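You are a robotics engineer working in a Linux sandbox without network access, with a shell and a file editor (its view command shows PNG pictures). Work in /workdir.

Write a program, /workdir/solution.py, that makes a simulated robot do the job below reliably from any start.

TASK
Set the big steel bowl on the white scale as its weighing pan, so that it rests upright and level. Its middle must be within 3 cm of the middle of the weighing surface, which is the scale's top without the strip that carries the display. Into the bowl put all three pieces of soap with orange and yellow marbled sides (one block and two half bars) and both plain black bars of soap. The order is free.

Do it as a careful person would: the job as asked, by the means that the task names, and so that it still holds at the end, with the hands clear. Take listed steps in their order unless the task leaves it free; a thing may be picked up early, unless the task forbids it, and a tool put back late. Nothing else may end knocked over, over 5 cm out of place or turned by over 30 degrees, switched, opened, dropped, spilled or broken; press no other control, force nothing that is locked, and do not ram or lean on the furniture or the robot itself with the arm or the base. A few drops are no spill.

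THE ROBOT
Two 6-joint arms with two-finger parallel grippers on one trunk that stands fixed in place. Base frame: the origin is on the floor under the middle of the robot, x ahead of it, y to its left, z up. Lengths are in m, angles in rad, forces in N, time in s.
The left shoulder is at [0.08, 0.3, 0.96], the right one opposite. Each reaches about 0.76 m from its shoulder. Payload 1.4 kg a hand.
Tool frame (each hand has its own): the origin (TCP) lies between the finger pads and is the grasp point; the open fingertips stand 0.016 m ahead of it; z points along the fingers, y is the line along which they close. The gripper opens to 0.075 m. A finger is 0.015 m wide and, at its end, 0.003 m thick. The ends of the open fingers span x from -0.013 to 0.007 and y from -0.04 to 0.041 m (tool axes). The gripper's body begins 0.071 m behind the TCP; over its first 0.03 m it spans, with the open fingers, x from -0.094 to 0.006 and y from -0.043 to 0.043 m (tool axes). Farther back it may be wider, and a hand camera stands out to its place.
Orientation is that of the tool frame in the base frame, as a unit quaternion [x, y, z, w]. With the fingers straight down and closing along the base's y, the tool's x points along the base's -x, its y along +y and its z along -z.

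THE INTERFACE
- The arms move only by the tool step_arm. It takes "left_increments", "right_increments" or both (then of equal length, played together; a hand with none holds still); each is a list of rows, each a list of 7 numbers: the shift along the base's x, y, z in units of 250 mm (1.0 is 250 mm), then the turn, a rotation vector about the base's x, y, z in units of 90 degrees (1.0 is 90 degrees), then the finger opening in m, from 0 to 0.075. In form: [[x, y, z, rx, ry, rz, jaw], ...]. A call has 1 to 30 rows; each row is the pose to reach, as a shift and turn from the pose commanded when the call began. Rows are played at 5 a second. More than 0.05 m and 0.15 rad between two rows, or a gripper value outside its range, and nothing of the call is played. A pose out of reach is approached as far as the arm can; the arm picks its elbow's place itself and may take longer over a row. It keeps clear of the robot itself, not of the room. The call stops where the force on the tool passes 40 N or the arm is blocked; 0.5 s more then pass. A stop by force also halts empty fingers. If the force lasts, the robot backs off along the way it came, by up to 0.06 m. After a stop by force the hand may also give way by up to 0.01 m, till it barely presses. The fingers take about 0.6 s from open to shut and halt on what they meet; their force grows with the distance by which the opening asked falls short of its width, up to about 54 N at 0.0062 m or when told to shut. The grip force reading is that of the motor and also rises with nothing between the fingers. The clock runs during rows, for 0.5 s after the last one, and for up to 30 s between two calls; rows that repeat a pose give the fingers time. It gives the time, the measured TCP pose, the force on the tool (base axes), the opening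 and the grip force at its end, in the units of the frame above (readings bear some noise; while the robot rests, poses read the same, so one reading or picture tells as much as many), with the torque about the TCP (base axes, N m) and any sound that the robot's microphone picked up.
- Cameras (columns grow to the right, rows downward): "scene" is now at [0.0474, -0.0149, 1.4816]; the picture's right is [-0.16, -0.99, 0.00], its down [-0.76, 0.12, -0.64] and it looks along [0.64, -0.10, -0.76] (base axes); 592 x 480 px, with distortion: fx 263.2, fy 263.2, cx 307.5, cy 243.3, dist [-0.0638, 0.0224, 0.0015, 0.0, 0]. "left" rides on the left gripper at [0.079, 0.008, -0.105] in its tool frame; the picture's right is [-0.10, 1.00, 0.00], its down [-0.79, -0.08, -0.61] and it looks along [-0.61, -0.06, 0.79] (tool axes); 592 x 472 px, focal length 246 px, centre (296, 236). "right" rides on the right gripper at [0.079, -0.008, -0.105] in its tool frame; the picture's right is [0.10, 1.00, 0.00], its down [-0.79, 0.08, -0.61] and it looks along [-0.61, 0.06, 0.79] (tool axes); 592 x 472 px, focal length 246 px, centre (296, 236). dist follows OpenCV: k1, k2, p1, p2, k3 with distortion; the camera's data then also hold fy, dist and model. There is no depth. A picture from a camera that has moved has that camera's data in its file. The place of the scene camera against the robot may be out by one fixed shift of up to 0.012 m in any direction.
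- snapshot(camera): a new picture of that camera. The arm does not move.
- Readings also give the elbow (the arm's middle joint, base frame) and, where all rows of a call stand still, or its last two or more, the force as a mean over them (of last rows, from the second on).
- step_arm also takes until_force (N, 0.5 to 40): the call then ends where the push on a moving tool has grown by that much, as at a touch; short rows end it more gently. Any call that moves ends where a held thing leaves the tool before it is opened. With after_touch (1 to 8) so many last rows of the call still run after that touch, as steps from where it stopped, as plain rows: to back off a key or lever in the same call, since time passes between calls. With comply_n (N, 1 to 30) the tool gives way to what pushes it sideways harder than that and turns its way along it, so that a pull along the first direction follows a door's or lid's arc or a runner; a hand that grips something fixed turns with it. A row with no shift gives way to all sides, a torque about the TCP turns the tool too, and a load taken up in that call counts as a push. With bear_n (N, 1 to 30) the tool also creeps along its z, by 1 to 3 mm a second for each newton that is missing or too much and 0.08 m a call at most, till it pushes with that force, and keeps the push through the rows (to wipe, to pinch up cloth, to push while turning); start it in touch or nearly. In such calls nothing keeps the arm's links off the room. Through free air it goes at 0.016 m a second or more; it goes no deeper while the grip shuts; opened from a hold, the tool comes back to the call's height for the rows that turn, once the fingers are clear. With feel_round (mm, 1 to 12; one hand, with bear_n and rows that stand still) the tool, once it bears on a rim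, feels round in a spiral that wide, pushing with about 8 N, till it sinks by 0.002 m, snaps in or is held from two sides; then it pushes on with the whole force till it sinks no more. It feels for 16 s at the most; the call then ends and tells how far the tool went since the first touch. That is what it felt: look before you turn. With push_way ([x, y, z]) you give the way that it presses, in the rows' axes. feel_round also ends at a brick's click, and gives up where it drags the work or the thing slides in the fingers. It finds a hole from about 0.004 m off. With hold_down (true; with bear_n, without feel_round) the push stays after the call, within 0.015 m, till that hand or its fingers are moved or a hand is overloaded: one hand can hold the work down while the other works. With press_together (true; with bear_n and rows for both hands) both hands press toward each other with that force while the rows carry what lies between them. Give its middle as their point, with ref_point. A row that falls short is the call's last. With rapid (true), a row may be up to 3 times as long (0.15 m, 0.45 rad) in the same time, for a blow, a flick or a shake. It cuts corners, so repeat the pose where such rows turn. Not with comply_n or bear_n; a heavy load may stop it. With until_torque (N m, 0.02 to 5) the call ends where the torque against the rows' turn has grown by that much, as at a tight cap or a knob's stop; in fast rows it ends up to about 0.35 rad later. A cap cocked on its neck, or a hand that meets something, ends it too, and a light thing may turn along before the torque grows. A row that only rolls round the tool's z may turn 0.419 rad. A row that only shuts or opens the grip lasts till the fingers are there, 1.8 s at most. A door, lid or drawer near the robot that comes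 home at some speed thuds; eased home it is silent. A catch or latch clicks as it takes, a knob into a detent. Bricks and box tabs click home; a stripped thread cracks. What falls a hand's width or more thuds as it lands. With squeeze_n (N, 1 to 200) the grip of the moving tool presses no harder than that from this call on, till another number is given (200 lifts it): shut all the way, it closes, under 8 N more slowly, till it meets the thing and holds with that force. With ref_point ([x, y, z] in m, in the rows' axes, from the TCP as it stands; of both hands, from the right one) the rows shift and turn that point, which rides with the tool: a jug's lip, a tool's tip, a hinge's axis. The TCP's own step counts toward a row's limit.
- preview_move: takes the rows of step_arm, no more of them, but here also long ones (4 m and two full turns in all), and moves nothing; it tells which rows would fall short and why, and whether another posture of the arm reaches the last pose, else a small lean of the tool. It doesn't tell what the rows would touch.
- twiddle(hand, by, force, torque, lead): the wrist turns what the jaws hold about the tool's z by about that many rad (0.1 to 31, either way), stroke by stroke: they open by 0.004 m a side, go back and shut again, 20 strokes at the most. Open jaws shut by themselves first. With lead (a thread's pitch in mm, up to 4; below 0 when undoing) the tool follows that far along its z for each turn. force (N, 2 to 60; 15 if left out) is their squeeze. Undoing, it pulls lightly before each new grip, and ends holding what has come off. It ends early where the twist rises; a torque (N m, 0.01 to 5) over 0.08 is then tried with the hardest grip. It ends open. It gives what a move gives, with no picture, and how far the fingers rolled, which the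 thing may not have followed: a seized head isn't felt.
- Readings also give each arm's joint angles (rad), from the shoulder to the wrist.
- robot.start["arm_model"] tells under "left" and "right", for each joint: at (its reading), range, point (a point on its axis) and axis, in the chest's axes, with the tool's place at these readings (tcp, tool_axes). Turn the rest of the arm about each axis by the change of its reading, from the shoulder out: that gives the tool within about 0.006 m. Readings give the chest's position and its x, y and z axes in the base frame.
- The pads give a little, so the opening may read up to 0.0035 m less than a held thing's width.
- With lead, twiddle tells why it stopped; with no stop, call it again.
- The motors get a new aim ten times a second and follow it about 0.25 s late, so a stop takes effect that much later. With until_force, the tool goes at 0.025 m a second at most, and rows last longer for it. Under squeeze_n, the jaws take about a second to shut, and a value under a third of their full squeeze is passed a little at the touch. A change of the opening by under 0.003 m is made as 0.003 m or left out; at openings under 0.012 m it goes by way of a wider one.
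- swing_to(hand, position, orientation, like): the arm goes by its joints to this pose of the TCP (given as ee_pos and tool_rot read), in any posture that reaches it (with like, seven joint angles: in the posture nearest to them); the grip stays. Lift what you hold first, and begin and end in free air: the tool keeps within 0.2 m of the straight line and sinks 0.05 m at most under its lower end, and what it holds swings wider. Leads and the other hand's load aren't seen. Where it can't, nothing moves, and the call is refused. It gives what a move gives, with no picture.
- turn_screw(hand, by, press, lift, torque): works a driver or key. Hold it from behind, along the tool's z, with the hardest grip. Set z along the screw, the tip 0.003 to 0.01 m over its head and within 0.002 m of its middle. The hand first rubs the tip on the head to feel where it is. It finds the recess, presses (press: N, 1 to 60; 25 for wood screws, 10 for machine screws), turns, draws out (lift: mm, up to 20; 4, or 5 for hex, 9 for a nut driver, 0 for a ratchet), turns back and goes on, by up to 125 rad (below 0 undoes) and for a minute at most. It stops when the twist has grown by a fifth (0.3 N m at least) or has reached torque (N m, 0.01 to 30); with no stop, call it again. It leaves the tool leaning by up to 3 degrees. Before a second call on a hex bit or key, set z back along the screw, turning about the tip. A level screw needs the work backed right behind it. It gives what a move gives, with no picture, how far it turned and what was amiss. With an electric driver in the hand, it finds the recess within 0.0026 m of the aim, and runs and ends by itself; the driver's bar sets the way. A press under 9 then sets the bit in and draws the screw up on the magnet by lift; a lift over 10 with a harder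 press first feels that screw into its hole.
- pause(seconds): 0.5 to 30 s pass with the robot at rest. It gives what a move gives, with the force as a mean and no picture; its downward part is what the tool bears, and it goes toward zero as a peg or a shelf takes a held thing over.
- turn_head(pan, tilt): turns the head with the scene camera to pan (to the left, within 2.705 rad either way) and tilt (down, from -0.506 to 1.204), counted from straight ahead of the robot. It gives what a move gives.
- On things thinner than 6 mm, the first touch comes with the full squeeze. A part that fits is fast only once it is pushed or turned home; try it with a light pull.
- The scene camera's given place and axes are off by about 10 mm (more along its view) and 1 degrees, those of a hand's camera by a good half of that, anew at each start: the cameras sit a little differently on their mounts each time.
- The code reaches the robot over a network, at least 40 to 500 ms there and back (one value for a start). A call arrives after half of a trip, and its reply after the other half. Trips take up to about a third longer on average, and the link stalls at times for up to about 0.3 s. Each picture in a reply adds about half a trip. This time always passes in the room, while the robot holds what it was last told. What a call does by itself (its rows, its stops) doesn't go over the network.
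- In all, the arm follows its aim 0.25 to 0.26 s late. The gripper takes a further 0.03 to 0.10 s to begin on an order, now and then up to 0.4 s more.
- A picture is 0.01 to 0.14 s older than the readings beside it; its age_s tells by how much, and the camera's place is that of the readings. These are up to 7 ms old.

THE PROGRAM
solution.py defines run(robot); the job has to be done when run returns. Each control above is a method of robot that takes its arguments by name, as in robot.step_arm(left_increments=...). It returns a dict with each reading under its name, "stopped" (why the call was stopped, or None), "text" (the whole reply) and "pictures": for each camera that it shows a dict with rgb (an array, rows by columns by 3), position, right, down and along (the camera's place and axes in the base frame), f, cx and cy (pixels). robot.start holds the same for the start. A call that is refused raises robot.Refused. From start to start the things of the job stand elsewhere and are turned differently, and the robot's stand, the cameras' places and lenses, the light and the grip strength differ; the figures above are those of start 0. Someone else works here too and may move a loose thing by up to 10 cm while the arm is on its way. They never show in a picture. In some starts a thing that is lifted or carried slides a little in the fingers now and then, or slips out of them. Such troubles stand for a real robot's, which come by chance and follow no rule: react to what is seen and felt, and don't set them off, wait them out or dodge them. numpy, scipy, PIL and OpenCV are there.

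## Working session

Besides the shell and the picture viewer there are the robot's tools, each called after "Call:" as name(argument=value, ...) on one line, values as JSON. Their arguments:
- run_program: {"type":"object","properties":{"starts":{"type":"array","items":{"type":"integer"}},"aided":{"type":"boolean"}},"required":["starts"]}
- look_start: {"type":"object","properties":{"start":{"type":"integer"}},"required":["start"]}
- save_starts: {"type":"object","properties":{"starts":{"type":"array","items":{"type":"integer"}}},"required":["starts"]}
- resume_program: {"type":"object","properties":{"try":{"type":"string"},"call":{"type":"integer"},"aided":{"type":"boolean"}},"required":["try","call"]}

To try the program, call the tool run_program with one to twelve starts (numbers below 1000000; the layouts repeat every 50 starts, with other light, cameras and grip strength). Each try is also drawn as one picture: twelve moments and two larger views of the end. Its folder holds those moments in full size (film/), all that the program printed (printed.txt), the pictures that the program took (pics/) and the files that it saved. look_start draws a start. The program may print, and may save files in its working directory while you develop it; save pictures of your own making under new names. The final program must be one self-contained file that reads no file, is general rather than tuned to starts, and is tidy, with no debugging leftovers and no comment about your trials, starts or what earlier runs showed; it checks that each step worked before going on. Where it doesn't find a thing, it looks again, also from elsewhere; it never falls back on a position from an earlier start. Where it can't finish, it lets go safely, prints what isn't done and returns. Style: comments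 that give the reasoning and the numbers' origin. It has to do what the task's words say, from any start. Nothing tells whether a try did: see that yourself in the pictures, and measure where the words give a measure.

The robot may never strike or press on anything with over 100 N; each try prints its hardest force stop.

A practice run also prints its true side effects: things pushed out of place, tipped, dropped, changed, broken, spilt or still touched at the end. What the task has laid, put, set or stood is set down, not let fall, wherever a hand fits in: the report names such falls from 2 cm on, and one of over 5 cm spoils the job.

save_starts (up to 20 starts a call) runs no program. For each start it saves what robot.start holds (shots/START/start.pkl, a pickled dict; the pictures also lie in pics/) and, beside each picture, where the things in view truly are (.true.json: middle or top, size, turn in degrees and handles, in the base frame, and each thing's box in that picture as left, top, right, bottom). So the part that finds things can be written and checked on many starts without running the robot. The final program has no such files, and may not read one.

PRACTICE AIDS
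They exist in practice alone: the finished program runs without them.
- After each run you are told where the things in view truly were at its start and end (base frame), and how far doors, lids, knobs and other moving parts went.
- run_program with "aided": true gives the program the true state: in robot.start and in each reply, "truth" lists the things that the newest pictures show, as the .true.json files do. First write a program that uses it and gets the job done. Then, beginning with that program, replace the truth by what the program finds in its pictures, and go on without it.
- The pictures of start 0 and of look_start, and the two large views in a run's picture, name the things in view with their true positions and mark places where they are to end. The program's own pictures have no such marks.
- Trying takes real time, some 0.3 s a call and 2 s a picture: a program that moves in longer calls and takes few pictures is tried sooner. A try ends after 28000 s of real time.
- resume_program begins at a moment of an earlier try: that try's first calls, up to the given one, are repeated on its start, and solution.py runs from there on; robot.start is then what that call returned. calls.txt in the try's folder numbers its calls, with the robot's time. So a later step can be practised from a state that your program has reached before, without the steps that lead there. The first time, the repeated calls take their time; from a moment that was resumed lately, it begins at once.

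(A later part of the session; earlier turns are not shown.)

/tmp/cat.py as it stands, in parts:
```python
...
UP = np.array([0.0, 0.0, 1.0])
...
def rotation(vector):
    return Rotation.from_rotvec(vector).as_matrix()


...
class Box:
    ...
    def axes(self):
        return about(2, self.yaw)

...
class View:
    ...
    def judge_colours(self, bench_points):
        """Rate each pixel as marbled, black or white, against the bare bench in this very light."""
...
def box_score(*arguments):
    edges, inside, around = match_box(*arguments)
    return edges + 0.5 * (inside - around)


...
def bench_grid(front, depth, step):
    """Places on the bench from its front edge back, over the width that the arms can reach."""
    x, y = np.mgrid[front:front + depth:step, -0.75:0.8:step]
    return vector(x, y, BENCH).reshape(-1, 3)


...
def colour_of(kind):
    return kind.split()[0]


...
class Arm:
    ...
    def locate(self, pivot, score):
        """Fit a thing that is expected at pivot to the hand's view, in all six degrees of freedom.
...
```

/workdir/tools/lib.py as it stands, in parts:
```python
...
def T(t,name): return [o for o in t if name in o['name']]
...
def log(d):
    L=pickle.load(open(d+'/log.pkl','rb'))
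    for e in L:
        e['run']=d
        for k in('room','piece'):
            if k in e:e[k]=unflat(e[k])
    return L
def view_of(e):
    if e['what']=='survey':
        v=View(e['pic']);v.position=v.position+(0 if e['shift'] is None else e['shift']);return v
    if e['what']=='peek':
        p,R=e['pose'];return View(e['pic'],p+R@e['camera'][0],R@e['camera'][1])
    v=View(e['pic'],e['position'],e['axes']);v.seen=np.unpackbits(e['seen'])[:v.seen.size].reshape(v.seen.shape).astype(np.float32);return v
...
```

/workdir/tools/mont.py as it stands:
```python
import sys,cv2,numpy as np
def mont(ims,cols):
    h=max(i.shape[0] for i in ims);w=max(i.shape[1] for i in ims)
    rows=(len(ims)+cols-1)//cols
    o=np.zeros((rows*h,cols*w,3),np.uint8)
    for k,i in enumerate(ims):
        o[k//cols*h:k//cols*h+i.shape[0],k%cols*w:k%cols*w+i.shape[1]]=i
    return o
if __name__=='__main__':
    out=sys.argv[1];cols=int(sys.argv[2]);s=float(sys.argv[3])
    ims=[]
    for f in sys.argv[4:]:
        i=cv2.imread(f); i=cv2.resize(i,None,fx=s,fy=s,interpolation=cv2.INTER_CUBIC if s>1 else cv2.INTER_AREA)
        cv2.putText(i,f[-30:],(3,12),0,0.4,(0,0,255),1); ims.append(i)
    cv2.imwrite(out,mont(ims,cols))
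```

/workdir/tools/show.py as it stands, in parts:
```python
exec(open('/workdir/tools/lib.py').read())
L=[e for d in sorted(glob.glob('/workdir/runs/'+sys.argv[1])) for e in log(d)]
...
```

View /workdir/view/a.png

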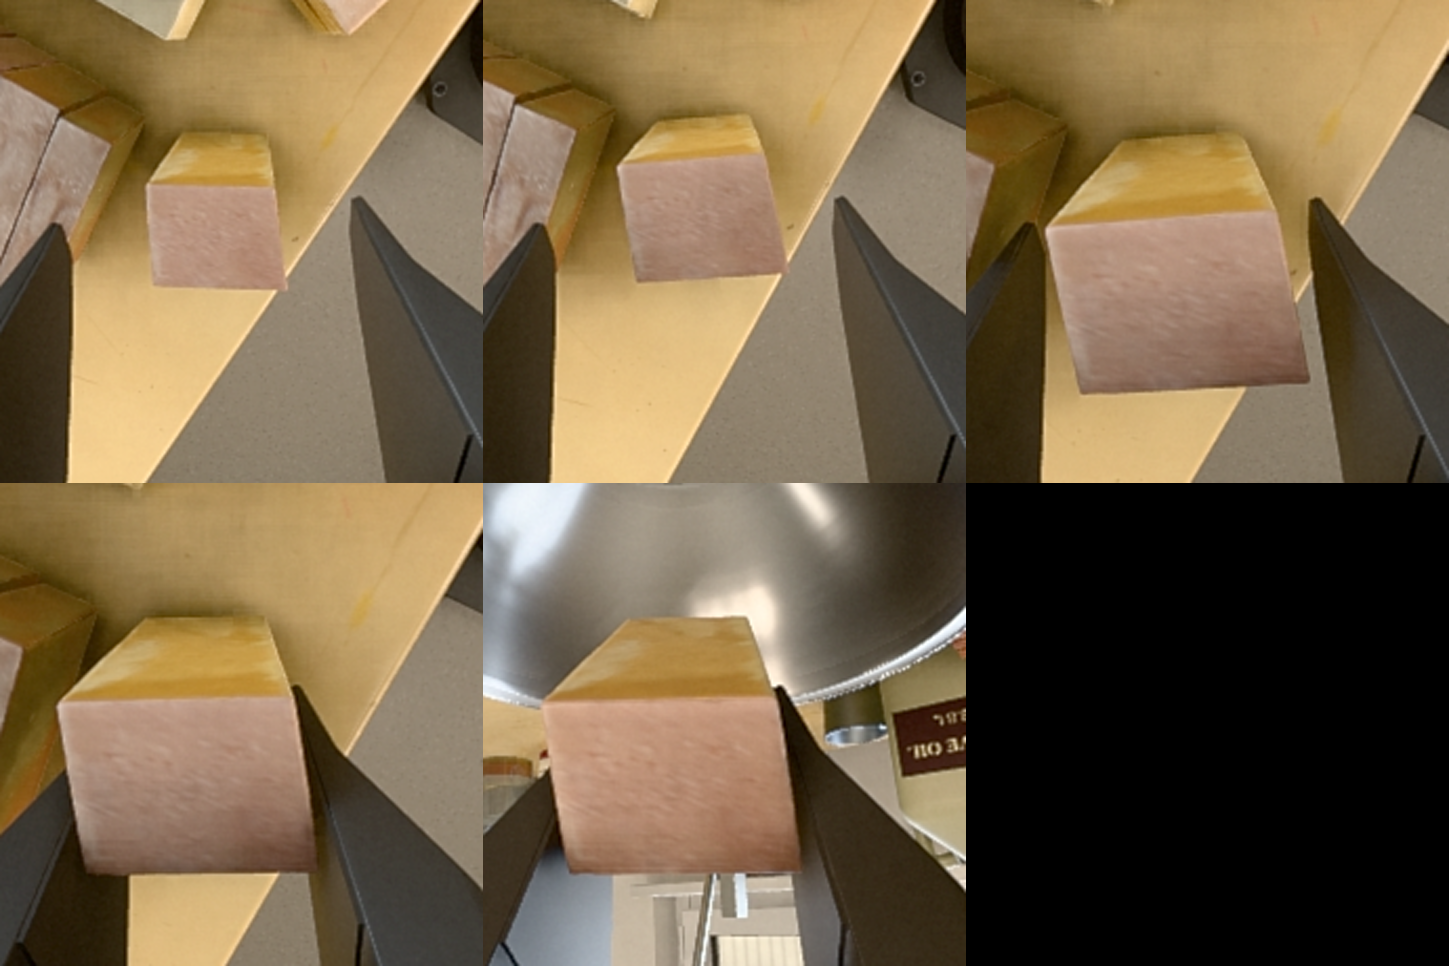

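```bash
cd /workdir && cat > /tmp/t13.py <<'EOF'
exec(open('/workdir/tools/lib.py').read())
from scipy.optimize import least_squares
L=log('/workdir/runs/014_start5')
E={e['call']:e for e in L}
pts={54:[(149,185),(272,187),(287,290),(155,286),(183,132),(266,136)],58:[(619-483,165),(763-483,153),(787-483,272),(638-483,282),(660-483,119),(750-483,115)],
     63:[(1048-966,229),(1276-966,210),(1309-966,381),(1081-966,394),(1124-966,141),(1240-966,133)],65:[(58,705-483),(292,697-483),(316,872-483),(86,873-483),(147,618-483),(266,616-483)]}
def res(x):
    w,d=x[:2];h=.089;out=[]
    M=np.array([[-w,-d,0],[w,-d,0],[w,d,0],[-w,d,0],[-w,-d,2*h],[w,-d,2*h]])/2
    for i,(c,p) in enumerate(pts.items()):
        px=(np.array(p)+.5)/2.1-.5+(190,110);q=M@rotation(x[2+6*i:5+6*i]).T+x[5+6*i:8+6*i]
        out.append((q[:,:2]/q[:,2:]*245.7+(296,236)-px).ravel())
    return np.concatenate(out)
r=least_squares(res,[.045,.034]+[0.3,0,0,0,0,.13]*4);print(r.x[:2],np.abs(r.fun).max(),r.fun.std());print(r.x[2:].reshape(4,6))
for c in pts:
    e=E[c];v=view_of(e);print(c,v.position,e['pose'][0])
    i=list(pts).index(c);print('   top via pose',v.position+v.axes@r.x[5+6*i:8+6*i],' tilt',np.degrees(np.arccos(-(v.axes@rotation(r.x[2+6*i:5+6*i]))[2,2])))
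EOF
python /tmp/t13.py
```

```text
[0.036 0.03 ] 6.420618111606814 2.244158444028895
[[ 0.401  0.043 -0.019 -0.002 -0.007  0.144]
 [ 0.382  0.051 -0.109 -0.001 -0.011  0.125]
 [ 0.372  0.043 -0.116 -0.002  0.007  0.081]
 [ 0.378  0.033 -0.061 -0.006  0.007  0.08 ]]
54 [0.478 0.271 1.105] [0.46  0.317 0.989]
   top via pose [0.458 0.317 0.97 ]  tilt 0.9305464357082155
58 [0.475 0.269 1.105] [0.462 0.316 0.989]
   top via pose [0.463 0.307 0.986]  tilt 1.152659113368042
63 [0.475 0.27  1.05 ] [0.46  0.318 0.935]
   top via pose [0.462 0.307 0.979]  tilt 2.059751595391648
65 [0.474 0.27  1.05 ] [0.46  0.317 0.934]
   top via pose [0.465 0.308 0.979]  tilt 1.4958047988229883
```

```bash
cd /workdir && cat > /tmp/t14.py <<'EOF'
exec(open('/workdir/tools/lib.py').read())
class A(Arm):
    def __init__(s): s.looks=1
arm=A()
L=log('/workdir/runs/014_start5')
E={e['call']:e for e in L}
def go(calls,sizes):
    for c in calls:
        e=E[c];v=view_of(e);v.judge_colours(bench_grid(e['room'].front+.02,.06,.02));p=e['piece'];o=[]
        for s in sizes:
            s=np.array(s)/1e3
            sc,sh,tu=arm.locate(p.centre,lambda ce,t,b:box_score(v,colour_of(p.kind),ce,t@p.axes,s,b))
            pos,ax=e['pose'];err=p.centre+tu.T@(pos-p.centre-sh)-e['reading'][0]
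            tl=rotation(np.cross(UP,tu[:,2]));err=p.centre+tl.T@(pos-p.centre-sh)-e['reading'][0]
            o.append('%.2f %s'%(sc,np.round(err*1e3).astype(int)))
        print(c,' | '.join(o))
go((54,58),[(45,34,89),(44,37,89),(43,36,89),(42,35,89),(45,38,89)])
go((103,108,153,158),[(90,24,37.5),(91,25,38.5),(91,24,39),(91,23,38.5),(91,22,38.5)])
go((206,264,271,301,332,357),[(87,57,27),(88.5,59,27),(88,58,27),(88,58,26)])
EOF
python /tmp/t14.py
```

```text
54 0.80 [ 6 -7 -4] | 0.86 [  5 -12   8] | 0.86 [  5 -10   5] | 0.86 [ 4 -9  1] | 0.84 [  6 -13  12]
58 0.74 [  3 -15  16] | 0.75 [  4 -14   6] | 0.74 [  4 -12   3] | 0.72 [  4 -11  -1] | 0.76 [  4 -15  10]
103 0.79 [  8 -14   6] | 0.79 [  7 -18   8] | 0.76 [  7 -17   6] | 0.75 [  6 -18   9] | 0.74 [  9 -15   4]
108 0.77 [  6 -16   7] | 0.77 [  5 -19   8] | 0.75 [  4 -20   9] | 0.75 [  4 -20   9] | 0.73 [  5 -18   7]
153 0.85 [  6 -26   7] | 0.82 [  4 -32  15] | 0.85 [  5 -28   8] | 0.85 [  7 -25   6] | 0.88 [ 10 -15   7]
158 0.96 [  5 -29  12] | 0.95 [  3 -33  14] | 0.96 [  4 -32  14] | 0.95 [  5 -29  12] | 0.94 [  7 -23   9]
206 0.75 [  9 -17  -3] | 0.77 [10 -7  2] | 0.76 [10 -9  2] | 0.78 [  9 -11   0]
264 0.84 [14  1  5] | 0.82 [10 -9 -2] | 0.81 [14  2  6] | 0.84 [10 -7 -3]
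271 0.85 [11 -5  2] | 0.87 [11 -1  4] | 0.87 [11 -3  3] | 0.88 [10 -4  2]
301 0.89 [14 -1  4] | 0.86 [14  2  6] | 0.88 [14  1  5] | 0.87 [13 -3  2]
332 0.79 [12 -4  0] | 0.79 [12  0  3] | 0.78 [13 -1  3] | 0.79 [12 -4  0]
357 0.91 [10 -5  2] | 0.94 [ 9 -3  3] | 0.93 [10 -4  2] | 0.94 [10 -5  3]
```

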